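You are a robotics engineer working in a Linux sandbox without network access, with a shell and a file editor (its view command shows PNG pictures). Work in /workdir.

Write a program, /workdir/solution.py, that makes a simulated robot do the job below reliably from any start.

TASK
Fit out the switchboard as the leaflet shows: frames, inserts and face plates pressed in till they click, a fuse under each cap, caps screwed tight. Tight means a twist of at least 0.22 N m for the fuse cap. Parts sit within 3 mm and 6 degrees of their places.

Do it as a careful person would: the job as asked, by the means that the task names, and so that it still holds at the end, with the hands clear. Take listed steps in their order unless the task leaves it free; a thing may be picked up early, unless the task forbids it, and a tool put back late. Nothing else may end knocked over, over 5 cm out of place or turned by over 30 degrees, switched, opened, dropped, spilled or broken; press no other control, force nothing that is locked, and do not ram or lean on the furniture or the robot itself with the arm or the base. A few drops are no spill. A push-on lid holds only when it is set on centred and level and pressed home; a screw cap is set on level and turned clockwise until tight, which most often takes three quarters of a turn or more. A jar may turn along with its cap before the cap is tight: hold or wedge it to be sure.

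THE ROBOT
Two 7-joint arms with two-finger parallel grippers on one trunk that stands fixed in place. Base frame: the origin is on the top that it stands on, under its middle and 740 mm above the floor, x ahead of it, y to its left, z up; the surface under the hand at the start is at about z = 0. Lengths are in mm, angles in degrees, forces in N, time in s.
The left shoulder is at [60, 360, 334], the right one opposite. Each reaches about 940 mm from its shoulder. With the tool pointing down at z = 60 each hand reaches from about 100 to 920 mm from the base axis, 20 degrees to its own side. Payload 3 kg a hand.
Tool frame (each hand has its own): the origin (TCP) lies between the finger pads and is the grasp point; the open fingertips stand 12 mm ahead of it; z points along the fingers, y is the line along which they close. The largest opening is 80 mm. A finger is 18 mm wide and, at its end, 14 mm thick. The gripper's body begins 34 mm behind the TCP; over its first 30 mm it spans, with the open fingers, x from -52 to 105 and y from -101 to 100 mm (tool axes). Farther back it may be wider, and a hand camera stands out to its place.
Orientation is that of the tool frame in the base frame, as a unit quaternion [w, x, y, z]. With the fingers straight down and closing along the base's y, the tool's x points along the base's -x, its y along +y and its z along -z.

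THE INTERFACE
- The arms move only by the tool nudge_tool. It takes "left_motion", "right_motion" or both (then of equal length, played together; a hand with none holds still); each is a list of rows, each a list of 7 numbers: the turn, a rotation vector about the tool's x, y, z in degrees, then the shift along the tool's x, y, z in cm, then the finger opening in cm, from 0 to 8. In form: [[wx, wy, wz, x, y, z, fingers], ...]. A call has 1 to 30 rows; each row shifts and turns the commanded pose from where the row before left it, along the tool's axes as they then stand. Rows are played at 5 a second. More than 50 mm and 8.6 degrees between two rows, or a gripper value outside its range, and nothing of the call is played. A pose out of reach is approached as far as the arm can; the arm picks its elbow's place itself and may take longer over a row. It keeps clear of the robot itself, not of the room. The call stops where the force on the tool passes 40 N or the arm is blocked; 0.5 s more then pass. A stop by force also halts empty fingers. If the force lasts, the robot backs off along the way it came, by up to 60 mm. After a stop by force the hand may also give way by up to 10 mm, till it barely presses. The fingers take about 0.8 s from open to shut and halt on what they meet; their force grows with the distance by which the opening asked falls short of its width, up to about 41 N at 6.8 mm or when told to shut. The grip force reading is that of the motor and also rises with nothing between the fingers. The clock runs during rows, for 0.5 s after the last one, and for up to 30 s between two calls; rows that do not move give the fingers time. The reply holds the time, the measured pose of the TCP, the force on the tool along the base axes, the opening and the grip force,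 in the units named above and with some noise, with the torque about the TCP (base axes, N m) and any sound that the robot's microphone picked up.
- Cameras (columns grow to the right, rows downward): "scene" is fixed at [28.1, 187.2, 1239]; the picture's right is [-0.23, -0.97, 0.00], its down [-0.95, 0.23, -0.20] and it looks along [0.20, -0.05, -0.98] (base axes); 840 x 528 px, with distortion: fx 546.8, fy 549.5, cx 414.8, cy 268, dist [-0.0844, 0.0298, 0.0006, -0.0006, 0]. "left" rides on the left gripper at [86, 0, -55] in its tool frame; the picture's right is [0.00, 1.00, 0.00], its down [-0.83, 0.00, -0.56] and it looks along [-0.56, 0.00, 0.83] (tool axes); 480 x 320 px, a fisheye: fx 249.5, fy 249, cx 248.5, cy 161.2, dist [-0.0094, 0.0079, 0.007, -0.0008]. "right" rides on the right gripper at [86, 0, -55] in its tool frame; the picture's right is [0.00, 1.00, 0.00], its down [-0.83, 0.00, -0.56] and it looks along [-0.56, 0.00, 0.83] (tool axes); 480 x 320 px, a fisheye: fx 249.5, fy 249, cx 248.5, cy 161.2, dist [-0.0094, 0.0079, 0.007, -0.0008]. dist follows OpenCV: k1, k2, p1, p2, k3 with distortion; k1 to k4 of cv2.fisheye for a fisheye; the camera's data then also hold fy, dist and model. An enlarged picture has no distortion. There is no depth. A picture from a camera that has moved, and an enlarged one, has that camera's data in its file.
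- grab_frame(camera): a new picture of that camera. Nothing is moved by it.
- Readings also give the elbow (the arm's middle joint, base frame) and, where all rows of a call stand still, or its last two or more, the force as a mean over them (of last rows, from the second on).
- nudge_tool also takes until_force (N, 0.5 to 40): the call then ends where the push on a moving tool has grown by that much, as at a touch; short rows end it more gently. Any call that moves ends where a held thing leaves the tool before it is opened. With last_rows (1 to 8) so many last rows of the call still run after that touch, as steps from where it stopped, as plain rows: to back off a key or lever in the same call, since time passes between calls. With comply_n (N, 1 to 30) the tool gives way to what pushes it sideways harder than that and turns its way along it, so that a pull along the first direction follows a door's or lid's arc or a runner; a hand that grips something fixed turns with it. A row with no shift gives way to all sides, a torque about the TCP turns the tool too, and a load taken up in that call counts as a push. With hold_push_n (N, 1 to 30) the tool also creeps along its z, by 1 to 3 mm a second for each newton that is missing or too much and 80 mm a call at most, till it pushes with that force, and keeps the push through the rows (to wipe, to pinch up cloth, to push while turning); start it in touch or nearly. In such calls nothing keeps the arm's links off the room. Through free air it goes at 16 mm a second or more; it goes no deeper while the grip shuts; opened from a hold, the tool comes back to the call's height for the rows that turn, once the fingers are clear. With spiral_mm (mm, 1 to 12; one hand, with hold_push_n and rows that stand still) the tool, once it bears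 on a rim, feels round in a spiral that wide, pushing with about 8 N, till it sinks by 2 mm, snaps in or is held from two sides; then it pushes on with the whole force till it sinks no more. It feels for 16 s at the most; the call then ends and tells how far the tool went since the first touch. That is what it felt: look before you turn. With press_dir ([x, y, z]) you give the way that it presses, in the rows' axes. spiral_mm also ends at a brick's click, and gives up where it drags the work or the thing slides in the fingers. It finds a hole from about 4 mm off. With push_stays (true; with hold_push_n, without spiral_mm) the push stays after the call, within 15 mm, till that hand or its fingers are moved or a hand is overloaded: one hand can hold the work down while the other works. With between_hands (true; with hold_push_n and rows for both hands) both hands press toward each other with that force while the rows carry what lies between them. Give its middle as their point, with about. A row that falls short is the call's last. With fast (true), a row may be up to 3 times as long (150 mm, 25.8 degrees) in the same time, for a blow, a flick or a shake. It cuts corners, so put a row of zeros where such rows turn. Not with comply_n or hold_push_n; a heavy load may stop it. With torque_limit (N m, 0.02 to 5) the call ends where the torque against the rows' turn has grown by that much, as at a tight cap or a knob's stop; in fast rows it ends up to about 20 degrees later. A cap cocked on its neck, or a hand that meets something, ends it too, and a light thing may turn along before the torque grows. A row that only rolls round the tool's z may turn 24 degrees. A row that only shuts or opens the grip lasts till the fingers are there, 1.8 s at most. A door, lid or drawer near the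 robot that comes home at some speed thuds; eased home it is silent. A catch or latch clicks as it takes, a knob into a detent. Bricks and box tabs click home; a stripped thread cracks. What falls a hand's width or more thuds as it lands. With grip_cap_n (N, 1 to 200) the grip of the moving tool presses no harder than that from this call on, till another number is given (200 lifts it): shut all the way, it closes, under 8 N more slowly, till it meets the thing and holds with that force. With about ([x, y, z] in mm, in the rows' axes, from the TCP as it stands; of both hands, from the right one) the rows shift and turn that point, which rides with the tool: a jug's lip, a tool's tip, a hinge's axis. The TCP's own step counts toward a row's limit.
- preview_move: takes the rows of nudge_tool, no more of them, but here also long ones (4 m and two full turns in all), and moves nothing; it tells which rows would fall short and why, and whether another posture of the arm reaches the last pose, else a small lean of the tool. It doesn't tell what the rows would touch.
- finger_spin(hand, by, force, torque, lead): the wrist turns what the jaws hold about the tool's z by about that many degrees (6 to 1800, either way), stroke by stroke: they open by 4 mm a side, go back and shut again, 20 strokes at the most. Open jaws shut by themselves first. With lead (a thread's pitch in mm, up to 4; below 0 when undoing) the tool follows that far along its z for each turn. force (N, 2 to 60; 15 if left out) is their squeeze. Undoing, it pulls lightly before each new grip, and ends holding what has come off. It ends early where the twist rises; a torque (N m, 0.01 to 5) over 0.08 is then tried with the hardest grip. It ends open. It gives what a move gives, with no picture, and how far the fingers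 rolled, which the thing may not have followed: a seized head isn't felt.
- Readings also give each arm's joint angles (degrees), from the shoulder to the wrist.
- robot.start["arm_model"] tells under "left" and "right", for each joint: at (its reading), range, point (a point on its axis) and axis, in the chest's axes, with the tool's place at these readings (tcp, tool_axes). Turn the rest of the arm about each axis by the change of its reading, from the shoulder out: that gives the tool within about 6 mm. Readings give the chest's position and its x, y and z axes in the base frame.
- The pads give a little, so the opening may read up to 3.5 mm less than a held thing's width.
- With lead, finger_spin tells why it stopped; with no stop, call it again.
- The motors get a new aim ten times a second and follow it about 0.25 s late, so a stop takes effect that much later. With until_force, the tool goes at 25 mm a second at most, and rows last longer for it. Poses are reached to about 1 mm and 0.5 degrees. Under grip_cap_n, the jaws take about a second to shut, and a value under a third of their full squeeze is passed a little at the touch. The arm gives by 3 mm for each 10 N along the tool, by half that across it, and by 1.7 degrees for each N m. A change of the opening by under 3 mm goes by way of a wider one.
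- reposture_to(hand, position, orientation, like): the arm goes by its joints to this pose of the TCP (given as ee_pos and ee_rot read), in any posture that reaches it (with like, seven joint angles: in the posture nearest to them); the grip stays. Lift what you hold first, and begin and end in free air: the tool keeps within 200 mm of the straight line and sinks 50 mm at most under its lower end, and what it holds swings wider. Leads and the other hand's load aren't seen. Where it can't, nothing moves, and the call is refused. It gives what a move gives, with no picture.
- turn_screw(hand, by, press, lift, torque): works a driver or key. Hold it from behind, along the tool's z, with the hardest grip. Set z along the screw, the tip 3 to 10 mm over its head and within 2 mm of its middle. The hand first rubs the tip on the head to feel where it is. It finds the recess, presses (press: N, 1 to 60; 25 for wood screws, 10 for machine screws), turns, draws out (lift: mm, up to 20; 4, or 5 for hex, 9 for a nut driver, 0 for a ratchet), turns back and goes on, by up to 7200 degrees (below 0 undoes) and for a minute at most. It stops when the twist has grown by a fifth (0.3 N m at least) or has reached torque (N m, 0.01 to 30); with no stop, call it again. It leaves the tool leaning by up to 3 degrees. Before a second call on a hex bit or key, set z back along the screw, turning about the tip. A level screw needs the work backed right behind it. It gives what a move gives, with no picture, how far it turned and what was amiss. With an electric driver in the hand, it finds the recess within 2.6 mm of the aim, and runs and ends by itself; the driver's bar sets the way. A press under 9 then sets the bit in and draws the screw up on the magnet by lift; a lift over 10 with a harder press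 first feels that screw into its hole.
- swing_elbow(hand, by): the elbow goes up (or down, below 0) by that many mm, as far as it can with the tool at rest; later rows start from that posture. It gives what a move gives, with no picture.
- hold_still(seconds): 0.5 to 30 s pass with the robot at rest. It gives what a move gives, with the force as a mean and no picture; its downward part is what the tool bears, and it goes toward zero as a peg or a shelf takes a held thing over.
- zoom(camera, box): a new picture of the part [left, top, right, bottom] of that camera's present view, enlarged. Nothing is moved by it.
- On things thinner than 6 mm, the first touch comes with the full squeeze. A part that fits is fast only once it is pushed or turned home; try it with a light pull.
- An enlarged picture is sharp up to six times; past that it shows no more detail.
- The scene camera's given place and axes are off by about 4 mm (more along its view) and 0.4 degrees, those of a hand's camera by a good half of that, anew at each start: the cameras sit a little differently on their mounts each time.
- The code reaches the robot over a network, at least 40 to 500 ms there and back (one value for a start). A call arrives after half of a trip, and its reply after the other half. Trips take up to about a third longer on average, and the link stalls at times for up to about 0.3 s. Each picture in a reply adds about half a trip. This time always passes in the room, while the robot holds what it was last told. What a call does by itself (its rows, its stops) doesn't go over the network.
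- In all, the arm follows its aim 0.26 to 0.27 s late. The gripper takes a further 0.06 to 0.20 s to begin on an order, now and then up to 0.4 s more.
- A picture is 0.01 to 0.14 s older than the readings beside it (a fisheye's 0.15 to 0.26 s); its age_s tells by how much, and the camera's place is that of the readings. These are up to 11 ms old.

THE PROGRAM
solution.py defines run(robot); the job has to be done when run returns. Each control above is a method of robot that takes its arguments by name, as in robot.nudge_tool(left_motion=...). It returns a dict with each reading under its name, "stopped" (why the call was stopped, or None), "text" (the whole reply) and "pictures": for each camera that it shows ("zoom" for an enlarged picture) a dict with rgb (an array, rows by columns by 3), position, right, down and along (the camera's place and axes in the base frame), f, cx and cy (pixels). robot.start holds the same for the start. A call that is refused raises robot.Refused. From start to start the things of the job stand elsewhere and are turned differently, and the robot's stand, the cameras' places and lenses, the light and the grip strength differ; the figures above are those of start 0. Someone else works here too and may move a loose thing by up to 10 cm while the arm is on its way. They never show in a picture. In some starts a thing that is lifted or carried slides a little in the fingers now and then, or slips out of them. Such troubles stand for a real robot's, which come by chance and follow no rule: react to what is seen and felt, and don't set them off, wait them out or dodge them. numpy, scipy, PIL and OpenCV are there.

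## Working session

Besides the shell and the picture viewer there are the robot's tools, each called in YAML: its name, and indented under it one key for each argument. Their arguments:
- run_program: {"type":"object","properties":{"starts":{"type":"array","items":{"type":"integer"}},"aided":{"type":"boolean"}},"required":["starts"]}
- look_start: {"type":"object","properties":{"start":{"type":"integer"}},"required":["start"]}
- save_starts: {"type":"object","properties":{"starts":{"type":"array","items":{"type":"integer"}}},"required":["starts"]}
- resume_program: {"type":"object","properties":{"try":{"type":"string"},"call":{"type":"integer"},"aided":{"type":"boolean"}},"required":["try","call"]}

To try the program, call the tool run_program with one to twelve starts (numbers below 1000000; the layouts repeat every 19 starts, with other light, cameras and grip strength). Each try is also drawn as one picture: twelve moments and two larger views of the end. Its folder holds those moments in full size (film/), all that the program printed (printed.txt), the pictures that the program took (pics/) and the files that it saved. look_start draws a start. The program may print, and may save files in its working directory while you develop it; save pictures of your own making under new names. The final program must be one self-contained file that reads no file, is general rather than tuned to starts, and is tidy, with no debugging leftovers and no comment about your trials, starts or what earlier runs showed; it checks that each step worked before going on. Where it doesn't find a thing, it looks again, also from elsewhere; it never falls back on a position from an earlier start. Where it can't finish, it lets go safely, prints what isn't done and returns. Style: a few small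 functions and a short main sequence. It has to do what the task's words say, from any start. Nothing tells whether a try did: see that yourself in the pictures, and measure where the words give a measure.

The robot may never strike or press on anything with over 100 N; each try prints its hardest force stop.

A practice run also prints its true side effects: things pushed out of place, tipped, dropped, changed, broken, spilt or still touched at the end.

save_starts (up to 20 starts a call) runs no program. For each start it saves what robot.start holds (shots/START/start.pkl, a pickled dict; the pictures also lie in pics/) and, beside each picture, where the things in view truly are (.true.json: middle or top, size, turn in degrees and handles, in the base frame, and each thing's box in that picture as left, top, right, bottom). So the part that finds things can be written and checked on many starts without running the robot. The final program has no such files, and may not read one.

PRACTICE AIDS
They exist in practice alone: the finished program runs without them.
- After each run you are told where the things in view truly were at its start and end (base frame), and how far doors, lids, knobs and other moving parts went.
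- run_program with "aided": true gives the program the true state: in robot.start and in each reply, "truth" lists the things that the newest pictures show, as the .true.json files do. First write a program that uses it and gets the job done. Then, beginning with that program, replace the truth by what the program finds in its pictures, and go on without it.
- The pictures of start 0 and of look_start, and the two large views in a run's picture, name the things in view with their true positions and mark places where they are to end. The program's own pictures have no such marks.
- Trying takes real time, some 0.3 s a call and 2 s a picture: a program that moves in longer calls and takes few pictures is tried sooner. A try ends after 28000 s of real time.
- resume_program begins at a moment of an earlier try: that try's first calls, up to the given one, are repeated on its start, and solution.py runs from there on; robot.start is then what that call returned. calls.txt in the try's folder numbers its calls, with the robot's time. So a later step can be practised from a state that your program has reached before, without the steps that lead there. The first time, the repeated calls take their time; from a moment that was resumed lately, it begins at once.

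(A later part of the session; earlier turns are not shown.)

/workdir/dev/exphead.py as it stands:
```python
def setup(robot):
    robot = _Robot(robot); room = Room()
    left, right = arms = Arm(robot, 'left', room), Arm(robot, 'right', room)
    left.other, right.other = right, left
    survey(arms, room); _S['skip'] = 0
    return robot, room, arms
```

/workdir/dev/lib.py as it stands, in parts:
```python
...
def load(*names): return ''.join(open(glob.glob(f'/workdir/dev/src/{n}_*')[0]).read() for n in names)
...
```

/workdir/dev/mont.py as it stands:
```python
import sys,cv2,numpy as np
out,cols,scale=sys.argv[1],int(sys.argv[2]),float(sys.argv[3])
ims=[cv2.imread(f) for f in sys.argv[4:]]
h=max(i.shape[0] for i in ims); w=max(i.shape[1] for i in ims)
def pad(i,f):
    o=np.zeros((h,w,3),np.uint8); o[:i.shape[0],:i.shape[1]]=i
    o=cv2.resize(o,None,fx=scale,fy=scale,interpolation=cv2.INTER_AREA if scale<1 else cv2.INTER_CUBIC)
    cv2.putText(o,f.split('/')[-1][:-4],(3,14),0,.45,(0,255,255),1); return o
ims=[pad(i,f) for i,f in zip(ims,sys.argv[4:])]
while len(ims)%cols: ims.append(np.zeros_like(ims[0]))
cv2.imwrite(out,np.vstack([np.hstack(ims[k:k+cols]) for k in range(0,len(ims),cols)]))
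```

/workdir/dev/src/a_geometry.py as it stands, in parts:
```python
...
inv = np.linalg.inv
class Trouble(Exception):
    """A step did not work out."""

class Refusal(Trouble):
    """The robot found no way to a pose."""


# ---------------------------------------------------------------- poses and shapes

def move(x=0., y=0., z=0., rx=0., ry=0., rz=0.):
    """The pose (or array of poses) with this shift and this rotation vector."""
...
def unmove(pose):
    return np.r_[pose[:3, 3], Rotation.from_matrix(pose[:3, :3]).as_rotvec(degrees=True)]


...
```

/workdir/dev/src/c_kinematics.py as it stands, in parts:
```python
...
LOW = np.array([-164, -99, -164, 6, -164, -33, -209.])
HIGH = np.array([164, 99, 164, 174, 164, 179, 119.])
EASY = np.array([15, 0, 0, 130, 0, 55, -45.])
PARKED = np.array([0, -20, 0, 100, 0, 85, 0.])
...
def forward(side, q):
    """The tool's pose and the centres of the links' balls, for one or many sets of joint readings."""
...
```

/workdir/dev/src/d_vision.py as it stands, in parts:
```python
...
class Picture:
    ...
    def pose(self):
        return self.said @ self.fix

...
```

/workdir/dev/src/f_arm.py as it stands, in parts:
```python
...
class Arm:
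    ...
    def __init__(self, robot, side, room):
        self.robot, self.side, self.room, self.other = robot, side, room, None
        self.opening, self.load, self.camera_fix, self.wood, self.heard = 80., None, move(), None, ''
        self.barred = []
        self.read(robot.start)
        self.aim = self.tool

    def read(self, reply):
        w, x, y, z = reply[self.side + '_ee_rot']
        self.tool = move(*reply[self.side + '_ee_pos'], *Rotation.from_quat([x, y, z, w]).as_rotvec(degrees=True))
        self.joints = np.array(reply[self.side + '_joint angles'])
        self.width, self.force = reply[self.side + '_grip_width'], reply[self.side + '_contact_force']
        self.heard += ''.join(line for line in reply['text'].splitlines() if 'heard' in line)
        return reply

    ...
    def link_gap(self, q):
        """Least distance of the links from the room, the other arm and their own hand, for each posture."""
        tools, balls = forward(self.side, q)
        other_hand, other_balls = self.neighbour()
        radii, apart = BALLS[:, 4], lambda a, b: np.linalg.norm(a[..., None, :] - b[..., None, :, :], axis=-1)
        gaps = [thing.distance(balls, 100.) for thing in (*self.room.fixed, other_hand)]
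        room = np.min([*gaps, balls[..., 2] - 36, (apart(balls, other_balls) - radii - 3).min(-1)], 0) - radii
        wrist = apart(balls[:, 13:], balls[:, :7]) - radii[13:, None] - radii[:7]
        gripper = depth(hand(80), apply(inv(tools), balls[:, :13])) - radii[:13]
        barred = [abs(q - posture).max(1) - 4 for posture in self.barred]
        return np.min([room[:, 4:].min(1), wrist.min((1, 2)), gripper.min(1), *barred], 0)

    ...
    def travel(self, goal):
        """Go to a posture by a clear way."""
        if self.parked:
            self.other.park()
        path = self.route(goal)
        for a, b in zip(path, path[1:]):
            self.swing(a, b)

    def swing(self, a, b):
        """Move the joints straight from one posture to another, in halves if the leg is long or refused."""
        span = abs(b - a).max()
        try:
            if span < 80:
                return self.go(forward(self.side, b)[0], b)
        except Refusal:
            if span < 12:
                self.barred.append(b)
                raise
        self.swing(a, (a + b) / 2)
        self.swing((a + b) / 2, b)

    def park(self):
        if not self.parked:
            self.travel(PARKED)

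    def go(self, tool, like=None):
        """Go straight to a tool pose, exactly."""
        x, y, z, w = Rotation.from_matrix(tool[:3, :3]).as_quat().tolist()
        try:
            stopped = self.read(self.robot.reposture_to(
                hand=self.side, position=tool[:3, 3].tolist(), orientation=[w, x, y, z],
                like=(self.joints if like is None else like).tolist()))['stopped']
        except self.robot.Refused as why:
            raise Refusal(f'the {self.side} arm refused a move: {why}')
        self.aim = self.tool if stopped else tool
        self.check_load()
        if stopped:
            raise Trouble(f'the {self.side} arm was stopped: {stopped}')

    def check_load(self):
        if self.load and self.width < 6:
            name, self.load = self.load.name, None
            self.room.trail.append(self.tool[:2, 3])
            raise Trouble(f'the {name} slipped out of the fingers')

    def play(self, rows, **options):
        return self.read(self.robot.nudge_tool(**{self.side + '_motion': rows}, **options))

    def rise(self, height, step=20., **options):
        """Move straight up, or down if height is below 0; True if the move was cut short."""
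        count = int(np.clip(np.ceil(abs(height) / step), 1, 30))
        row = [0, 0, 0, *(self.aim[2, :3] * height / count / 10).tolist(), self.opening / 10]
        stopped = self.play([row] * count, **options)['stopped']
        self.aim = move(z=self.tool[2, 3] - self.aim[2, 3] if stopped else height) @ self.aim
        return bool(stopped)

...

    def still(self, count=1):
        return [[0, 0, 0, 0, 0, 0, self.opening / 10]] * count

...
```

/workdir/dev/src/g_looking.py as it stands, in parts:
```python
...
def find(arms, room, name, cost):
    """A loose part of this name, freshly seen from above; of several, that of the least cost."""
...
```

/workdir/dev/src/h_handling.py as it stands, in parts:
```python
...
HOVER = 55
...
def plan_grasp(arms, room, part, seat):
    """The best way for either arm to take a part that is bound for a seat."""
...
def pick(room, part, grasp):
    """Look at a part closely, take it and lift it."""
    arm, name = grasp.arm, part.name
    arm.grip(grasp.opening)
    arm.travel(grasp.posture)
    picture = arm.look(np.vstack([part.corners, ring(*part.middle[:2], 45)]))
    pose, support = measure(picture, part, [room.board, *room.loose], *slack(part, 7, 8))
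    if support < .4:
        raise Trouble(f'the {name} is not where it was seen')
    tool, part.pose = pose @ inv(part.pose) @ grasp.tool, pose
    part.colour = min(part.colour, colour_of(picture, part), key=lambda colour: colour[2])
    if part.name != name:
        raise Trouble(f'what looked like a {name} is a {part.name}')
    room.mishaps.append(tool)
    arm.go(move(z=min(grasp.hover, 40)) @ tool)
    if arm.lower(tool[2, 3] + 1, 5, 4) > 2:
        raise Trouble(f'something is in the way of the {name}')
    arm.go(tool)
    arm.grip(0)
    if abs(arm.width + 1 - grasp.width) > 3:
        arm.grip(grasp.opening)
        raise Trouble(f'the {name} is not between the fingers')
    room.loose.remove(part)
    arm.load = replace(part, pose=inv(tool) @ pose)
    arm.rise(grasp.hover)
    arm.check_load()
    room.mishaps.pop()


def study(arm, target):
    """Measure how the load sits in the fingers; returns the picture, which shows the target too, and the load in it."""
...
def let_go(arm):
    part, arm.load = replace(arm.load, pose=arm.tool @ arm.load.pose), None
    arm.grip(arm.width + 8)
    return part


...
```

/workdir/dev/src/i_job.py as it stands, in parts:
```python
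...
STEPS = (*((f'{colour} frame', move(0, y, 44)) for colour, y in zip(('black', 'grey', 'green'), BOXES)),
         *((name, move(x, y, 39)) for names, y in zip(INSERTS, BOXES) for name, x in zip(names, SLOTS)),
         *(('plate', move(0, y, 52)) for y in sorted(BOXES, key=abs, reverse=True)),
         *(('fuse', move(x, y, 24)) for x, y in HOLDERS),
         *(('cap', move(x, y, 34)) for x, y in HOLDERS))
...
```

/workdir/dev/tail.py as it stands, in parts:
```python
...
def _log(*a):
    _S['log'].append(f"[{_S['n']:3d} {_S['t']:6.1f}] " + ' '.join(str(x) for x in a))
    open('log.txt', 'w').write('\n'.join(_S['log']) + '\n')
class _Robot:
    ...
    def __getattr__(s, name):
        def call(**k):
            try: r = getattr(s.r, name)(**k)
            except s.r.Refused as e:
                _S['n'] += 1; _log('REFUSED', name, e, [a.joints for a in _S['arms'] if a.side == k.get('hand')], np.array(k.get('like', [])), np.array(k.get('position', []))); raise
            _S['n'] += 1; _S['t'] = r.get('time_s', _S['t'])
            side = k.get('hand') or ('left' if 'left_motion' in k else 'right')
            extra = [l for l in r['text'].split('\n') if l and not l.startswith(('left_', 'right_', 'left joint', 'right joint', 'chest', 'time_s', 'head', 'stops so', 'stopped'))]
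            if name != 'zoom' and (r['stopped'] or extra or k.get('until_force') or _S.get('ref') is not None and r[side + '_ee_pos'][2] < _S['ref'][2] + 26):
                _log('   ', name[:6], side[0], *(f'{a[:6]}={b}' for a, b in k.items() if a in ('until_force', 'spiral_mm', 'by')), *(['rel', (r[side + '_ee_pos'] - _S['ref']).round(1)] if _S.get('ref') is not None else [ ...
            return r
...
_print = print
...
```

resume_program:
  try: "023_start2"
  call: 110

```text
start 2: the program ran to its end; ended at 204 s after 23 calls; force stops 0; side effects: none; picture: runs/024_start2/film.png
truly, at the start (base frame, mm): cartridge fuse middle [399.0, -197.0, 18.0], turned -97.0 degrees; cartridge fuse middle [292.0, -184.0, 18.0], turned 59.0 degrees; socket insert middle [341.0, -291.0, 13.0], turned 100.0 degrees; socket insert middle [188.0, -189.0, 13.0], turned 86.0 degrees; socket insert middle [445.0, -290.0, 13.0], turned 45.0 degrees; face plate middle [481.0, 151.0, 5.0], turned 10.0 degrees; grey mounting frame middle [437.0, 334.0, 7.0], turned -92.0 degrees; switch insert middle [423.0, -431.0, 13.0], turned 175.0 degrees; pilot lamp middle [210.0, 46.0, 13.0], turned 33.0 degrees; switch insert middle [481.0, -384.0, 13.0], turned -172.0 degrees; face plate middle [486.0, 463.0, 5.0], turned -118.0 degrees; green mounting frame middle [131.0, 70.0, 7.0], turned -173.0 degrees; blank insert middle [501.0, 15.0, 13.0], turned -135.0 degrees; bell push middle [212.0, -21.0, 13.0], turned 107.0 degrees; blank insert middle [124.0, -167.0, 13.0], turned 98.0 degrees; face plate middle [410.0, 606.0, 5.0], turned -81.0 degrees
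truly, at the end (base frame, mm): cartridge fuse middle [399.0, -197.0, 18.0], turned -97.0 degrees; cartridge fuse middle [292.0, -184.0, 18.0], turned 59.0 degrees; black mounting frame middle [342.0, 228.0, 58.0], turned -89.0 degrees; socket insert middle [341.0, -291.0, 13.0], turned 100.0 degrees; socket insert middle [188.0, -189.0, 13.0], turned 86.0 degrees; socket insert middle [445.0, -290.0, 13.0], turned 45.0 degrees; face plate middle [481.0, 151.0, 5.0], turned 10.0 degrees; grey mounting frame middle [437.0, 334.0, 7.0], turned -92.0 degrees; switch insert middle [423.0, -431.0, 13.0], turned 175.0 degrees; pilot lamp middle [210.0, 46.0, 13.0], turned 33.0 degrees; switch insert middle [481.0, -384.0, 13.0], turned -172.0 degrees; face plate middle [486.0, 463.0, 5.0], turned -118.0 degrees; green mounting frame middle [131.0, 70.0, 7.0], turned -173.0 degrees; blank insert middle [501.0, 15.0, 13.0], turned -135.0 degrees; bell push middle [212.0, -21.0, 13.0], turned 107.0 degrees; blank insert middle [124.0, -167.0, 13.0], turned 98.0 degrees
[-12.5 -23.3  18.6 163.2   1.1  50.3   2.5] [368.6 351.  192. ]
same ok [-12.5 -23.3  18.6 163.2   1.1  50.3   2.5] [-12.6 -23.3  18.7 163.2   1.   50.4   2.6] [368.6 351.  191.9]
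down ok [-12.6 -23.3  18.7 163.2   1.   50.4   2.6] [-12.6 -23.   18.7 163.5   1.   49.9   2.7] [367.8 350.7 189.3]
down ok [-12.6 -23.   18.7 163.5   1.   49.9   2.7] [-12.6 -23.   18.7 163.4   1.   49.9   2.7] [368.1 350.9 189.3]
up ok [-12.6 -23.   18.7 163.4   1.   49.9   2.7] [ -9.1 -26.2  14.8 162.2  -0.1  54.5   3. ] [368.2 351.1 212.1]
down ok [ -9.1 -26.2  14.8 162.2  -0.1  54.5   3. ] [ -6.  -22.3  11.4 163.4  -2.8  50.    5.6] [367.8 351.1 189.5]
down ok [ -5.6 -24.3  11.2 162.6  -2.3  52.7   5.2] [ -5.9 -22.3  11.3 163.4  -2.8  49.9   5.6] [368.  351.3 189.5]
down ok [ -5.5 -24.5  11.1 162.9  -2.3  52.6   5.1] [ -5.9 -22.3  11.2 163.4  -2.9  49.8   5.6] [368.  352.1 188.9]
down ok [ -5.6 -24.2  11.  162.7  -2.5  52.4   5.1] [ -5.8 -22.4  11.2 163.5  -2.9  49.8   5.6] [367.8 351.5 189.3]
-5 ok [ -5.8 -22.4  11.2 163.5  -2.9  49.8   5.6] [ -7.1 -28.3  12.7 162.3  -0.6  56.6   3.3] [363.8 351.  222. ]
-10 ok [ -7.1 -28.3  12.7 162.3  -0.6  56.6   3.3] [ -6.9 -29.4  12.6 163.2  -0.5  56.8   3.2] [358.6 351.2 221.8]
-15 ok [ -6.9 -29.4  12.6 163.2  -0.5  56.8   3.2] [ -6.5 -30.5  12.6 164.   -0.2  57.1   3.2] [353.6 350.6 221.7]
-20 ok [ -6.5 -30.5  12.6 164.   -0.2  57.1   3.2] [ -6.4 -31.6  12.5 164.8   0.   57.3   3.1] [348.7 351.1 221.5]
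far [ -6.4 -31.6  12.5 164.8   0.   57.3   3.1] the left arm refused a move: it found no way there; nothing moved
far [ -6.4 -31.6  12.5 164.8   0.   57.3   3.1] the left arm refused a move: it found no way there; nothing moved
```

```bash
cd /workdir; python - <<'E'
p='dev/src/a_geometry.py'; s=open(p).read()
s=s.replace('''

class Refusal(Trouble):
    """The robot found no way to a pose."""
''','')
open(p,'w').write(s)
p='dev/src/c_kinematics.py'; s=open(p).read()
s=s.replace("HIGH = np.array([164, 99, 164, 174, 164, 179, 119.])","HIGH = np.array([164, 99, 164, 172.5, 164, 179, 119.])")
open(p,'w').write(s)
p='dev/src/f_arm.py'; s=open(p).read()
s=s.replace("""        self.barred = []
""","")
s=s.replace("""        barred = [abs(q - posture).max(1) - 4 for posture in self.barred]
        return np.min([room[:, 4:].min(1), wrist.min((1, 2)), gripper.min(1), *barred], 0)""","""        return np.min([room[:, 4:].min(1), wrist.min((1, 2)), gripper.min(1)], 0)""")
a=s.index("        span = abs(b - a).max()"); b=s.index("    def check_load")
s=s[:a]+'''        span = abs(b - a).max()
        if span < 15:
            self.go(forward(self.side, b)[0], b)
        elif span > 80 or not self.reposture(forward(self.side, b)[0], b):
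            self.swing(a, (a + b) / 2)
            self.swing((a + b) / 2, b)

    def park(self):
        if not self.parked:
            self.travel(PARKED)

    def reposture(self, tool, like):
        """Go to a tool pose by the joints; False if the robot refuses."""
        x, y, z, w = Rotation.from_matrix(tool[:3, :3]).as_quat().tolist()
        try:
            stopped = self.read(self.robot.reposture_to(
                hand=self.side, position=tool[:3, 3].tolist(), orientation=[w, x, y, z], like=like.tolist()))['stopped']
        except self.robot.Refused:
            return False
        self.aim = self.tool if stopped else tool
        self.check_load()
        if stopped:
            raise Trouble(f'the {self.side} arm was stopped: {stopped}')
        return True

    def go(self, tool, like=None):
        """Go to a tool pose nearby: by the joints, which is more exact, or else by rows."""
        if not self.reposture(tool, self.joints if like is None else like):
            if self.glide(tool, 8.) or np.linalg.norm(unmove(inv(self.tool) @ tool)) > 4:
                raise Trouble(f'the {self.side} arm fell short of a pose')

'''+s[b:]
a=s.index("    def rise("); b=s.index("    def still")
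s=s[:a]+'''    def glide(self, tool, step=20., **options):
        """Move straight to a tool pose by rows of at most step mm; True if the move was cut short."""
        change = unmove(inv(self.aim) @ tool)
        count = int(np.clip(np.ceil(max(np.linalg.norm(change[:3]) / step, np.linalg.norm(change[3:]) / 5)), 1, 30))
        poses = move(*np.linspace(0 * change, change, count + 1).T)
        rows = [[*row[3:], *row[:3] / 10, self.opening / 10] for row in map(unmove, inv(poses[:-1]) @ poses[1:])]
        stopped = self.play(np.array(rows).tolist(), **options)['stopped']
        self.aim = self.tool if stopped else tool
        self.check_load()
        return bool(stopped)

    def rise(self, height):
        self.glide(move(z=height) @ self.aim)

    def lower(self, level, force, step=1.):
        """Move down until the TCP is at this level or the hand meets this force; how far above the level it ends."""
        self.glide(move(z=level - self.aim[2, 3]) @ self.aim, step, until_force=force)
        return self.tool[2, 3] - level

'''+s[b:]
open(p,'w').write(s)
p='dev/src/h_handling.py'; s=open(p).read()
s=s.replace("""    arm.rise(grasp.hover)
    arm.check_load()
""","""    arm.rise(grasp.hover)
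""")
open(p,'w').write(s)
p='dev/tail.py'; s=open(p).read()
s=s.replace("_S['n'] += 1; _log('REFUSED'","_log('REFUSED'")
open(p,'w').write(s)
E
sed -n 88,175p dev/src/f_arm.py; dev/build; cat /tmp/p.py
```

```text
                return nodes[path]
            a, b = legs[0]
            tested.add((a, b))
            steps = int(abs(nodes[a] - nodes[b]).max() / 2.5) + 3
            if (self.travel_gap(np.linspace(nodes[a], nodes[b], steps)) < np.linspace(need[a], need[b], steps)).any():
                cost[a, b] = cost[b, a] = 0

    def travel(self, goal):
        """Go to a posture by a clear way."""
        if self.parked:
            self.other.park()
        path = self.route(goal)
        for a, b in zip(path, path[1:]):
            self.swing(a, b)

    def swing(self, a, b):
        """Move the joints straight from one posture to another, in halves if the leg is long or refused."""
        span = abs(b - a).max()
        if span < 15:
            self.go(forward(self.side, b)[0], b)
        elif span > 80 or not self.reposture(forward(self.side, b)[0], b):
            self.swing(a, (a + b) / 2)
            self.swing((a + b) / 2, b)

    def park(self):
        if not self.parked:
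            self.travel(PARKED)

    def reposture(self, tool, like):
        """Go to a tool pose by the joints; False if the robot refuses."""
        x, y, z, w = Rotation.from_matrix(tool[:3, :3]).as_quat().tolist()
        try:
            stopped = self.read(self.robot.reposture_to(
                hand=self.side, position=tool[:3, 3].tolist(), orientation=[w, x, y, z], like=like.tolist()))['stopped']
        except self.robot.Refused:
            return False
        self.aim = self.tool if stopped else tool
        self.check_load()
        if stopped:
            raise Trouble(f'the {self.side} arm was stopped: {stopped}')
        return True

    def go(self, tool, like=None):
        """Go to a tool pose nearby: by the joints, which is more exact, or else by rows."""
        if not self.reposture(tool, self.joints if like is None else like):
            if self.glide(tool, 8.) or np.linalg.norm(unmove(inv(self.tool) @ tool)) > 4:
                raise Trouble(f'the {self.side} arm fell short of a pose')

    def check_load(self):
        if self.load and self.width < 6:
            name, self.load = self.load.name, None
            self.room.trail.append(self.tool[:2, 3])
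            raise Trouble(f'the {name} slipped out of the fingers')

    def play(self, rows, **options):
        return self.read(self.robot.nudge_tool(**{self.side + '_motion': rows}, **options))

    def glide(self, tool, step=20., **options):
        """Move straight to a tool pose by rows of at most step mm; True if the move was cut short."""
        change = unmove(inv(self.aim) @ tool)
        count = int(np.clip(np.ceil(max(np.linalg.norm(change[:3]) / step, np.linalg.norm(change[3:]) / 5)), 1, 30))
        poses = move(*np.linspace(0 * change, change, count + 1).T)
        rows = [[*row[3:], *row[:3] / 10, self.opening / 10] for row in map(unmove, inv(poses[:-1]) @ poses[1:])]
        stopped = self.play(np.array(rows).tolist(), **options)['stopped']
        self.aim = self.tool if stopped else tool
        self.check_load()
        return bool(stopped)

    def rise(self, height):
        self.glide(move(z=height) @ self.aim)

    def lower(self, level, force, step=1.):
        """Move down until the TCP is at this level or the hand meets this force; how far above the level it ends."""
        self.glide(move(z=level - self.aim[2, 3]) @ self.aim, step, until_force=force)
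        return self.tool[2, 3] - level

    def still(self, count=1):
        return [[0, 0, 0, 0, 0, 0, self.opening / 10]] * count

    def grip(self, opening):
        opening = float(np.clip(opening, 0, 80))
        if opening != self.opening:
            self.opening = opening
            self.play(self.still())

    def look(self, points):
        """An enlarged picture of the part of the hand camera's view that holds these points."""
        ray = apply(inv(self.tool @ CAMERA), points)
1284 solution.py
from lib import *
exec(load(*'abcdefghi'))
R=pickle.load(open('/tmp/rooms.pkl','rb'))
class Fake: start=pickle.load(open('shots/0/start.pkl','rb'))
def setup(k):
    room=R[k]; room.trail=[]; room.mishaps=[]; room.fixed[:3]=Room().fixed
    room.loose=[p for p in room.loose if p.score>.45]
    if k==1: room.loose.append(Part(SHAPES['fuse'],move(370,10)@RESTS[5].pose,'fuse',.6))
    if k==2: room.loose=[p for p in room.loose if abs(p.middle[1]-465)>20 or p.kind!="frame"]+[Part(SHAPES["frame"],move(152,462,rz=-75),"frame",.6)]
    if k==3: room.loose.append(Part(SHAPES['frame'],move(-17,507,rz=75),'frame',.6))
    arms=Arm(Fake,'left',room),Arm(Fake,'right',room); arms[0].other,arms[1].other=arms[::-1]
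    for a in arms: a.joints=PARKED.copy()
    return room,arms
if __name__=='__main__':
  for k in map(int,sys.argv[1:]):
    room,arms=setup(k); t=time.time(); line=[]
    todo=[p for kind in ('frame','insert','plate','fuse','cap') for p in room.loose if p.kind==kind]
    for p in todo:
        seat=room.board.pose@{'frame':move(0,0,44),'insert':move(0,0,39),'plate':move(0,0,52),'fuse':move(38,-178,24),'cap':move(38,-178,34)}[p.kind]
        try:
            g=plan_grasp(arms,room,p,seat); lean=np.degrees(np.arccos(-g.tool[2,2].clip(-1,1)))
            if lean>40 or g.cost>29 or g.hover<50 or (g.width<25 and p.kind in("frame","plate")): line.append(f'{p.kind}({p.middle[0]:.0f},{p.middle[1]:.0f}):{g.arm.side[0]} c{g.cost:.0f} w{g.width} lean{lean:.0f} h{g.hover:.0f}'+('' if g.ready else ' STAGE'))
        except Trouble as e: line.append(f'{p.kind}({p.middle[0]:.0f},{p.middle[1]:.0f}):FAIL')
        room.loose.remove(p)
        if p.kind=='insert' and not room.fitted: room.fitted=[Part(SHAPES['frame'],room.board.pose@move(0,y,44),'frame') for y in BOXES]+[Part(SHAPES['insert'],room.board.pose@move(x,y,39),'insert') for y in BOXES for x in SLOTS]
    print(k,round(time.time()-t),'; '.join(line),flush=True)
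```

resume_program:
  try: "021_start2"
  call: 58

```text
start 2: the program ran to its end; ended at 942 s after 484 calls; force stops 10, the hardest at 40 N; side effects: none; picture: runs/025_start2/film.png
truly, at the start (base frame, mm): cartridge fuse middle [399.0, -197.0, 18.0], turned -97.0 degrees; cartridge fuse middle [292.0, -184.0, 18.0], turned 59.0 degrees; socket insert middle [341.0, -291.0, 13.0], turned 100.0 degrees; socket insert middle [188.0, -189.0, 13.0], turned 86.0 degrees; socket insert middle [445.0, -290.0, 13.0], turned 45.0 degrees; face plate middle [481.0, 151.0, 5.0], turned 10.0 degrees; grey mounting frame middle [437.0, 334.0, 7.0], turned -92.0 degrees; switch insert middle [423.0, -431.0, 13.0], turned 175.0 degrees; pilot lamp middle [210.0, 46.0, 13.0], turned 33.0 degrees; switch insert middle [481.0, -384.0, 13.0], turned -172.0 degrees; face plate middle [486.0, 463.0, 5.0], turned -118.0 degrees; green mounting frame middle [131.0, 70.0, 7.0], turned -173.0 degrees; blank insert middle [501.0, 15.0, 13.0], turned -135.0 degrees; bell push middle [212.0, -21.0, 13.0], turned 107.0 degrees; blank insert middle [124.0, -167.0, 13.0], turned 98.0 degrees; face plate middle [410.0, 606.0, 5.0], turned -81.0 degrees
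truly, at the end (base frame, mm): cartridge fuse middle [399.0, -197.0, 18.0], turned -97.0 degrees; cartridge fuse middle [292.0, -184.0, 18.0], turned 59.0 degrees; black mounting frame middle [340.0, 228.0, 51.0], turned 90.0 degrees; socket insert middle [599.0, 377.0, 13.0], turned -180.0 degrees; socket insert middle [364.0, 228.0, 52.0], turned 89.0 degrees; socket insert middle [445.0, -290.0, 13.0], turned 45.0 degrees; face plate middle [481.0, 151.0, 5.0], turned 10.0 degrees; grey mounting frame middle [340.0, 142.0, 51.0], turned -90.0 degrees; switch insert middle [423.0, -431.0, 13.0], turned 175.0 degrees; pilot lamp middle [210.0, 46.0, 13.0], turned 33.0 degrees; switch insert middle [481.0, -384.0, 13.0], turned -172.0 degrees; face plate middle [486.0, 463.0, 5.0], turned -118.0 degrees; green mounting frame middle [340.0, 56.0, 51.0], turned -90.0 degrees; blank insert middle [501.0, 15.0, 13.0], turned -135.0 degrees; bell push middle [212.0, -21.0, 13.0], turned 107.0 degrees; blank insert middle [124.0, -167.0, 13.0], turned 98.0 degrees
[85 156] the black frame is not where it was seen; trying again
[189 323] the green frame slipped out of the fingers; trying again
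[233 385] the left arm was stopped: stopped (left hand): the force on the tool passed its limit at 40 N (the readings are from after the stop); the commanded pose is now the measured one; trying again
[258 436] the left arm was stopped: stopped (left hand): the force on the tool passed its limit at 40 N (the readings are from after the stop); the commanded pose is now the measured one; trying again
[292 498] the left arm was stopped: stopped (left hand): the force on the tool passed its limit at 40 N (the readings are from after the stop); the commanded pose is now the measured one; trying again
[326 558] the left arm was stopped: stopped (left hand): the force on the tool passed its limit at 40 N (the readings are from after the stop); the commanded pose is now the measured one; trying again
[354 599] the left arm was stopped: stopped (left hand): the force on the tool passed its limit at 40 N (the readings are from after the stop); the commanded pose is now the measured one; trying again
[388 662] the left arm was stopped: stopped (left hand): the force on the tool passed its limit at 40 N (the readings are from after the stop); the commanded pose is now the measured one; trying again
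[422 721] the left arm was stopped: stopped (left hand): the force on the tool passed its limit at 40 N (the readings are from after the stop); the commanded pose is now the measured one; trying again
[456 781] the left arm was stopped: stopped (left hand): the force on the tool passed its limit at 40 N (the readings are from after the stop); the commanded pose is now the measured one; trying again
[490 842] the left arm was stopped: stopped (left hand): the force on the tool passed its limit at 40 N (the readings are from after the stop); the commanded pose is now the measured one; trying again
[530 923] the left arm was stopped: stopped (left hand): the force on the tool passed its limit at 40 N (the readings are from after the stop); the commanded pose is now the measured one; trying again
[530 923] Stopped: the socket could not be fitted. Not fitted: socket, socket, socket, switch, pilot lamp, switch, blank, bell push, blank, plate, plate, plate, fuse, fuse, cap, cap.
fitted 3 calls 542 sim 942.0 real 710 cpu 72
```

```bash
cd /workdir; cat runs/025_start2/log.txt | cut -c1-200 | awk -F'[][]' '{split($2,a," "); if (a[1]>=100 && a[1]<=262) print}' | grep -v "  look"
```

```text
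[103  196.9]   measure black frame [ 0.34  0.08  2.45 -0.04  3.19 -0.15] sup 0.78
[105  201.4]     nudge_ r until_=4 [560.6, -512.7, 29.2] F [0.1, -0.6, -0.6] w 55.1 
[106  203.8]     nudge_ r until_=3 [560.6, -513.9, 22.7] F [-0.1, -0.1, 0.7] w 55.1 row 9: F changed by as much as was asked; the commanded pose
[108  206.4]   set down [ 560.6 -505.7   -0.2    0.1   -0.1   90. ]
[111  211.4] found black frame [ 564.5 -505.8    0.     0.     0.    90. ] score 0.62 [-0.35 -0.05 -0.49 -0.01]
[111  211.4]   grasp right cost 4 w 56 68 ready z [ 0. -0. -1.] hover 55 [ -9.  23.  -6. 132.   5.  26.  70.]
[115  217.4]   measure black frame [-4.29  0.04 -0.    0.    0.    0.01] sup 0.75
[117  221.4]     nudge_ r until_=5 [561.1, -505.5, 22.0] F [0.1, -1.0, 0.6] w 68.4 
[124  230.8]   measure black frame [-1.02 -0.1   1.07  0.39 -0.33  0.1 ] sup 0.71
[124  230.8]   seat [ 0.26  0.62  0.89  0.02 -0.01  0.49] level 67.0
[125  232.3]     repost r rel [0.3 0.2 8.6] F [0.3, -0.7, -0.7] w 55.4 
[126  233.1]     repost r rel [0.  0.4 4.8] F [0.1, 0.2, 0.2] w 55.4 
[127  234.5]     nudge_ r until_=6 rel [ 0.1 -0.9  3.9] F [3.0, 1.0, 1.7] w 55.4 
[128  235.3]     nudge_ r rel [-2.  -1.9 17.9] F [-0.3, -0.1, -0.8] w 55.4 
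[130  236.1]   measure black frame [ 0.04  0.23 -0.36 -0.02  0.01 -0.09] sup 0.70
[130  236.1]   seat [ 0.66  0.59  0.63  0.01 -0.01  0.09] level 66.3
[131  237.6]     repost r rel [-0.  -0.1  8.6] F [-0.4, -0.2, 0.5] w 55.4 
[132  238.4]     repost r rel [ 0.3 -0.   5. ] F [1.1, -0.7, 1.2] w 55.4 
[133  239.8]     nudge_ r until_=6 rel [ 0.8 -0.5  2.5] F [3.0, -0.1, 0.5] w 55.4 
[134  241.2]     nudge_ r rel [ 0.3 -0.2  2.1] F [0.6, -0.1, -0.6] w 63.5 
[135  242.0]     nudge_ r rel [ 0.1  0.6 14.5] F [0.0, -0.3, 0.0] w 63.5 
[136  243.2]     nudge_ r rel [ 0.1  0.6 14.5] F [-0.1, 0.0, 0.1] w 38.4 
[137  244.0]     repost r rel [ 1.4  0.7 13.5] F [-0.3, -0.1, -0.3] w 38.4 
[138  247.2]     nudge_ r until_=15 rel [1.6 0.3 4. ] F [-2.3, -4.3, 9.0] w 38.4  heard: snap
[139  248.4] STEP grey frame [340.  143.1  44. ]
[142  253.7] found grey frame [437.  335.    0.    0.    0.   -1.8] score 0.76 [-0.35 -0.04  0.37  1.56]
[142  253.7]   grasp left cost 3 w 56 68 ready z [ 0.  0. -1.] hover 55 [  7.   7.  -3. 160.   1.  13.   1.]
[145  258.4]   measure grey frame [ 0.71  0.41 -0.   -0.    0.   -0.11] sup 0.86
[147  262.3]     nudge_ l until_=5 [438.1, 335.0, 22.4] F [-0.4, 0.2, -0.6] w 68.0 
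[154  269.8]   measure grey frame [-1.15  0.57  1.75 -0.41 -0.63 -0.34] sup 0.65
[154  269.8]   seat [-0.23 -0.22 -0.47  0.   -0.02 -0.01] level 66.3
[155  271.1]     repost l rel [ 0.  -0.4  9. ] F [-0.3, 0.0, -0.6] w 55.4 
[156  272.0]     repost l rel [ 0.1 -0.6  5.9] F [0.2, 0.4, 4.7] w 55.4 
[157  274.6]     nudge_ l spiral=3 rel [ 1.6 -0.3 -0.7] F [0.7, 1.0, 1.0] w 55.4 row 5: it sank and bears again, or is held from two sides; t the left tool went since the first touch: [1.3, 0.0, -6.6]
[158  275.6]     nudge_ l rel [ 1.5 -0.3 -0.9] F [-0.1, 0.5, 0.8] w 63.3 
[159  276.8] STEP green frame [340.2  57.1  44. ]
[161  279.1] found green frame [131.   71.    0.    0.    0.   96.4] score 0.67 [-0.28 -0.56 -0.09  0.29]
[161  279.1]   grasp left cost 21 w 19 25 STAGE z [ 0. -0. -1.] hover 55 [ 64.   5.  11. 166.  -5.  10. -94.]
[165  287.3]   measure green frame [ 0.14  0.46 -0.   -0.    0.    0.53] sup 0.75
[167  291.4]     nudge_ l until_=5 [141.5, 28.6, 17.0] F [-0.3, 0.0, 0.4] w 25.4 
[173  300.0]   measure green frame [-0.67  0.51  1.85 -1.17  1.64  0.06] sup 0.65
[175  303.8]     nudge_ l until_=4 [594.9, 659.8, 21.6] F [0.8, 0.0, -0.6] w 18.1 
[176  305.9]     nudge_ l until_=3 [595.0, 659.5, 17.3] F [0.7, 0.1, -0.5] w 18.1 row 8: F changed by as much as was asked; the commanded pose
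[178  308.1]   set down [600.  615.4  -0.8  -0.   -0.1 -89.9]
[180  309.8] found green frame [600.  613.4   0.    0.    0.   90.9] score 0.71 [-0.28 -0.6  -0.25  1.56]
[180  309.8]   grasp left cost 3 w 56 68 ready z [ 0.  0. -1.] hover 55 [ -25.   31.   -0.  117.    0.   32. -114.]
[183  314.2]   measure green frame [-0.49  0.14  0.   -0.    0.   -0.26] sup 0.82
[185  318.2]     nudge_ l until_=5 [599.2, 613.0, 22.1] F [-0.5, 0.7, -0.2] w 67.9 
[189  323.2]     repost l [599.3, 615.5, 76.3] F [0.2, 0.1, 0.0] w 0.0 stopped: the held thing left the tool; the commanded pose is
[189  323.2] PRINT the green frame slipped out of the fingers; trying again
[193  327.8] found green frame [592.  616.    0.    0.    0.   90.9] score 0.75 [-0.24 -0.66 -0.2   0.49]
[193  327.8]   grasp left cost 2 w 56 68 ready z [ 0.  0. -1.] hover 55 [ -24.   30.   -2.  118.    2.   32. -116.]
[196  332.1]   measure green frame [ 0.68  1.75 -0.    0.    0.    0.16] sup 0.82
[198  336.1]     nudge_ l until_=5 [593.8, 617.6, 22.4] F [0.7, -0.1, 1.3] w 67.7 
[205  345.0]   measure green frame [-2.45 -0.67  1.    0.23 -0.76  0.18] sup 0.72
[205  345.0]   seat [ 0.41  0.46  0.12  0.09  0.04 -0.03] level 66.2
[206  346.3]     repost l rel [-0.1 -0.   8.5] F [0.1, 0.6, 0.0] w 55.3 
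[207  347.2]     repost l rel [0.2 0.2 5.7] F [-0.3, 1.5, 5.7] w 55.3 
[208  350.2]     nudge_ l spiral=3 rel [-1.5 -1.1 -1.2] F [-0.2, 0.7, 0.5] w 55.3 row 5: it sank and bears again, or is held from two sides; t the left tool went since the first touch: [-1.8, -1.0, -7
[209  351.2]     nudge_ l rel [-1.5 -1.1 -1.3] F [0.8, 0.7, -0.2] w 63.2 
[210  352.4] STEP socket [364.4 229.1  39. ]
[215  360.4] found socket [ 188.4 -187.6    0.     0.     0.    -3.6] score 0.86 [-0.39 -0.    0.46  1.19]
[215  360.4]   grasp left cost 5 w 45 57 ready z [ 0.  0. -1.] hover 55 [ 72.  25.   5. 124.  -4.  30.  76.]
[218  364.8]   measure socket [-0.48 -0.09 -0.   -0.   -0.   -1.41] sup 0.82
[220  368.6]     nudge_ l until_=5 [188.8, -187.6, 32.7] F [0.1, 0.4, 0.0] w 56.8 
[226  375.5]   measure socket [-0.83  0.6   0.46  0.13  1.35 -0.24] sup 0.70
[226  375.5]   seat [ 0.38 -0.38  0.06 -0.03  0.03 -0.14] level 71.3
[227  376.9]     repost l rel [ 0.   0.3 17.9] F [0.4, 0.0, -0.8] w 44.0 
[228  377.7]     repost l rel [ 0.1  0.2 13. ] F [0.3, -0.1, -0.1] w 44.0 
[229  380.5]     nudge_ l until_=6 rel [0.2 0.1 2.9] F [0.0, -1.2, -0.5] w 44.0 
[230  381.5]     nudge_ l rel [0.2 0.1 2.9] F [-0.2, 0.5, 0.6] w 52.0 
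[231  382.3]     nudge_ l rel [ 0.9 -0.5 14.8] F [-0.9, 0.0, -1.1] w 52.0 
[232  383.5]     nudge_ l rel [ 1.  -0.5 14.7] F [0.4, -0.1, 0.2] w 22.0 
[233  384.8]     repost l rel [-2.7  3.6  6.4] F [-1.6, -0.3, -0.8] w 22.0 stopped: F passed its limit at 40 N (the readings are from a heard: snap
[233  384.8] PRINT the left arm was stopped: stopped (left hand): the force on the tool passed its limit at 40 N (the readings are from after the stop); the commanded pose is now the measured one; try
[237  391.8] found socket [ 341.4 -290.6    0.     0.     0.    11.4] score 0.81 [-0.4  -0.    0.5   1.09]
[237  391.8]   grasp left cost 9 w 45 57 ready z [ 0. -0. -1.] hover 55 [ 61.  46.   7.  87.  -7.  47. -98.]
[242  400.4]   measure socket [-0.21  0.77 -0.   -0.    0.   -1.21] sup 0.81
[244  404.2]     nudge_ l until_=5 [341.5, -290.0, 32.6] F [-0.1, -0.1, -0.3] w 56.9 
[251  413.5]   measure socket [-2.42  0.38  1.57 -0.22  0.02 -0.04] sup 0.66
[251  413.5]   seat [-0.56  0.4  -0.68  0.04 -0.02 -0.08] level 71.7
[252  415.1]     repost l rel [ 1.2 -0.1 23.7] F [-3.5, 4.1, 20.2] w 43.9 
[253  415.9]     repost l rel [ 1.4 -0.4 23.6] F [-5.9, 4.1, 28.9] w 43.9 
[254  432.7]     nudge_ l spiral=3 rel [-0.7 -2.5 23.6] F [3.0, -1.4, 8.9] w 43.9  the left tool went since the first touch: [-2.0, -1.9, 0.2]
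[257  434.6]   measure socket [ 0.47  0.21 -1.54 -0.08  1.56 -0.01] sup 0.66
[257  434.6]   seat [-0.25  0.33  0.09  0.05 -0.03 -0.05] level 70.9
[258  436.1]     repost l rel [ 0.6  0.2 24.4] F [0.8, -0.1, 0.8] w 43.9 stopped: F passed its limit at 40 N (the readings are from a
[258  436.1] PRINT the left arm was stopped: stopped (left hand): the force on the tool passed its limit at 40 N (the readings are from after the stop); the commanded pose is now the measured one; try
[262  442.9]     repost l rel [237.3 149.1  16.4] F [-0.2, 0.0, -0.2] w 43.9 
```

```bash
cd /workdir; cat > /tmp/e1.py <<'E'
def run(robot):
    robot, room, arms = setup(robot); seat = room.board.pose @ STEPS[1][1]
    for name in ('grey frame', 'grey frame', 'grey frame', 'plate', 'socket'):
        try:
            part = find(arms, room, name, lambda p: np.linalg.norm(p.middle - [450, 200, 0]))
            grasp = plan_grasp(arms, room, part, seat); arm = grasp.arm; rest = part.pose
            pick(room, part, grasp); home = arm.tool; first = arm.load.pose; rest = move(z=-grasp.hover) @ home @ first
            for k in range(7):
                study(arm, arm.tool @ arm.load.pose); _print(name, k, unmove(arm.load.pose @ inv(first)), arm.width)
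                arm.go(move(40 * (k % 2 == 0), 0, 60 * (k % 2 == 0)) @ home @ move(rz=30 * (k % 2 == 0)))
            tool = rest @ inv(arm.load.pose); arm.go(move(z=8) @ tool); arm.lower(tool[2, 3] - 3, 3, .5); _print('touch', arm.tool[2, 3] - (rest @ inv(first))[2, 3])
            room.loose.append(let_go(arm)); arm.rise(HOVER)
        except Trouble as e: _print(name, e)
E
dev/exp /tmp/e1.py
```

```text
1304 solution.py
```

resume_program:
  try: "021_start2"
  call: 58

```text
start 2: the program ran to its end; ended at 273 s after 127 calls; force stops 0; side effects: none; picture: runs/026_start2/film.png
truly, at the start (base frame, mm): cartridge fuse middle [399.0, -197.0, 18.0], turned -97.0 degrees; cartridge fuse middle [292.0, -184.0, 18.0], turned 59.0 degrees; socket insert middle [341.0, -291.0, 13.0], turned 100.0 degrees; socket insert middle [188.0, -189.0, 13.0], turned 86.0 degrees; socket insert middle [445.0, -290.0, 13.0], turned 45.0 degrees; face plate middle [481.0, 151.0, 5.0], turned 10.0 degrees; grey mounting frame middle [437.0, 334.0, 7.0], turned -92.0 degrees; switch insert middle [423.0, -431.0, 13.0], turned 175.0 degrees; pilot lamp middle [210.0, 46.0, 13.0], turned 33.0 degrees; switch insert middle [481.0, -384.0, 13.0], turned -172.0 degrees; face plate middle [486.0, 463.0, 5.0], turned -118.0 degrees; green mounting frame middle [131.0, 70.0, 7.0], turned -173.0 degrees; blank insert middle [501.0, 15.0, 13.0], turned -135.0 degrees; bell push middle [212.0, -21.0, 13.0], turned 107.0 degrees; blank insert middle [124.0, -167.0, 13.0], turned 98.0 degrees; face plate middle [410.0, 606.0, 5.0], turned -81.0 degrees
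truly, at the end (base frame, mm): cartridge fuse middle [399.0, -197.0, 18.0], turned -97.0 degrees; cartridge fuse middle [292.0, -184.0, 18.0], turned 59.0 degrees; black mounting frame middle [152.0, 462.0, 7.0], turned 20.0 degrees; socket insert middle [341.0, -291.0, 13.0], turned 100.0 degrees; socket insert middle [192.0, -186.0, 13.0], turned 86.0 degrees; socket insert middle [445.0, -290.0, 13.0], turned 45.0 degrees; face plate middle [483.0, 150.0, 5.0], turned 10.0 degrees; grey mounting frame middle [363.0, 362.0, 7.0], turned -88.0 degrees; switch insert middle [423.0, -431.0, 13.0], turned 175.0 degrees; pilot lamp middle [210.0, 46.0, 13.0], turned 33.0 degrees; switch insert middle [481.0, -384.0, 13.0], turned -172.0 degrees; face plate middle [486.0, 463.0, 5.0], turned -118.0 degrees; green mounting frame middle [131.0, 70.0, 7.0], turned -173.0 degrees; blank insert middle [501.0, 15.0, 13.0], turned -135.0 degrees; bell push middle [212.0, -21.0, 13.0], turned 107.0 degrees; blank insert middle [124.0, -167.0, 13.0], turned 98.0 degrees
grey frame 0 [-2.19  0.41  2.47 -0.18 -0.88 -0.27] 55.3
grey frame 1 [ 0.42  0.79  0.42 -0.16 -0.   -0.07] 55.3
grey frame 2 [-0.14  0.85  0.27  0.   -0.02  0.01] 55.3
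grey frame 3 [ 0.53  0.72  0.51 -0.07 -0.02 -0.14] 55.3
grey frame 4 [-0.23  0.95  4.1   0.01  0.07  0.11] 55.1
grey frame 5 [ 0.62  0.99  4.41 -0.07  0.04 -0.01] 55.1
grey frame 6 [ 0.88  0.79  4.16  0.07 -0.    0.09] 55.1
touch 2.399999999999995
grey frame the grey frame is not where it was seen
grey frame 0 [-0.5  -0.19  0.11  0.22 -0.21  0.22] 55.2
grey frame 1 [-0.62 -0.17 -0.19 -0.05 -0.34  0.07] 55.2
grey frame 2 [-0.87 -0.32 -0.25  0.24 -0.11  0.15] 55.2
grey frame 3 [-0.67 -0.3   0.06 -0.   -0.29  0.09] 55.2
grey frame 4 [-0.4   0.08  0.32  0.16 -0.32  0.11] 55.2
grey frame 5 [-0.74 -0.09 -0.23  0.01 -0.2   0.14] 55.2
grey frame 6 [-0.71 -0.37  0.22  0.12 -0.25  0.25] 55.2
touch 0.399999999999995
plate 0 [ 0.18  0.1  -0.95 -0.14  0.03  0.12] 22.5
plate 1 [ 0.18 -0.01 -0.03  0.16  0.14  0.22] 22.5
plate 2 [ 0.18 -0.3  -0.66 -0.08  0.11  0.01] 22.5
plate 3 [ 0.38 -0.2  -0.4   0.2   0.21  0.23] 22.5
plate 4 [ 0.23 -0.53 -0.8  -0.1   0.07  0.14] 22.5
plate 5 [-0.09 -0.46 -0.5   0.15  0.16  0.2 ] 22.5
plate 6 [ 0.56 -0.36  0.02 -0.23 -0.27  0.04] 22.5
touch -0.7999999999999972
socket 0 [-3.44 -0.26  1.93  0.16 -0.21  0.01] 43.9
socket 1 [-3.96 -0.56  2.    0.24 -0.17  0.03] 43.9
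socket 2 [-3.62 -0.84  2.01  0.39 -0.3   0.19] 43.9
socket 3 [-3.75 -0.84  1.56  0.28 -0.15  0.14] 43.9
socket 4 [-3.68 -0.89  1.82  0.27 -0.28 -0.01] 43.9
socket 5 [-4.   -0.98  1.86  0.2  -0.11  0.02] 43.9
socket 6 [-3.23 -1.14  2.03  0.2  -0.13 -0.08] 43.9
touch 1.2999999999999972
```

```bash
cd /workdir; grep -n "socket" runs/026_start2/log.txt | cut -c1-150 | tail -12 | head -5; ls runs/026_start2/*insert* | head -3; dev/py dev/mont.py /tmp/m.png 3 0.5 $(ls runs/026_start2/*insert* | head -3) runs/025_start2/o226* runs/025_start2/o251*insert*
```

```text
1:[ 58    0.0] survey [('black frame', [152.0, 464.0], 0.6), ('plate', [410.0, 606.0], 0.84), ('plate', [484.0, 464.0], 0.78), ('grey frame', [436.0, 
47:[157  235.3] found socket [ 187.4 -188.6    0.     0.     0.    -3.6] score 0.85 [-0.32 -0.08  0.62  0.81]
49:[162  243.8]   measure socket [ 1.94  1.9  -0.    0.    0.   -0.29] sup 0.79
51:[168  251.5]   measure socket [-3.48 -0.29  1.93  0.16 -0.21  0.01] sup 0.75
52:[170  253.3]   measure socket [-0.51 -0.3   0.07  0.08  0.03  0.02] sup 0.74
runs/026_start2/o162_26_insert.jpg
runs/026_start2/o168_27_insert.jpg
runs/026_start2/o170_28_insert.jpg
```

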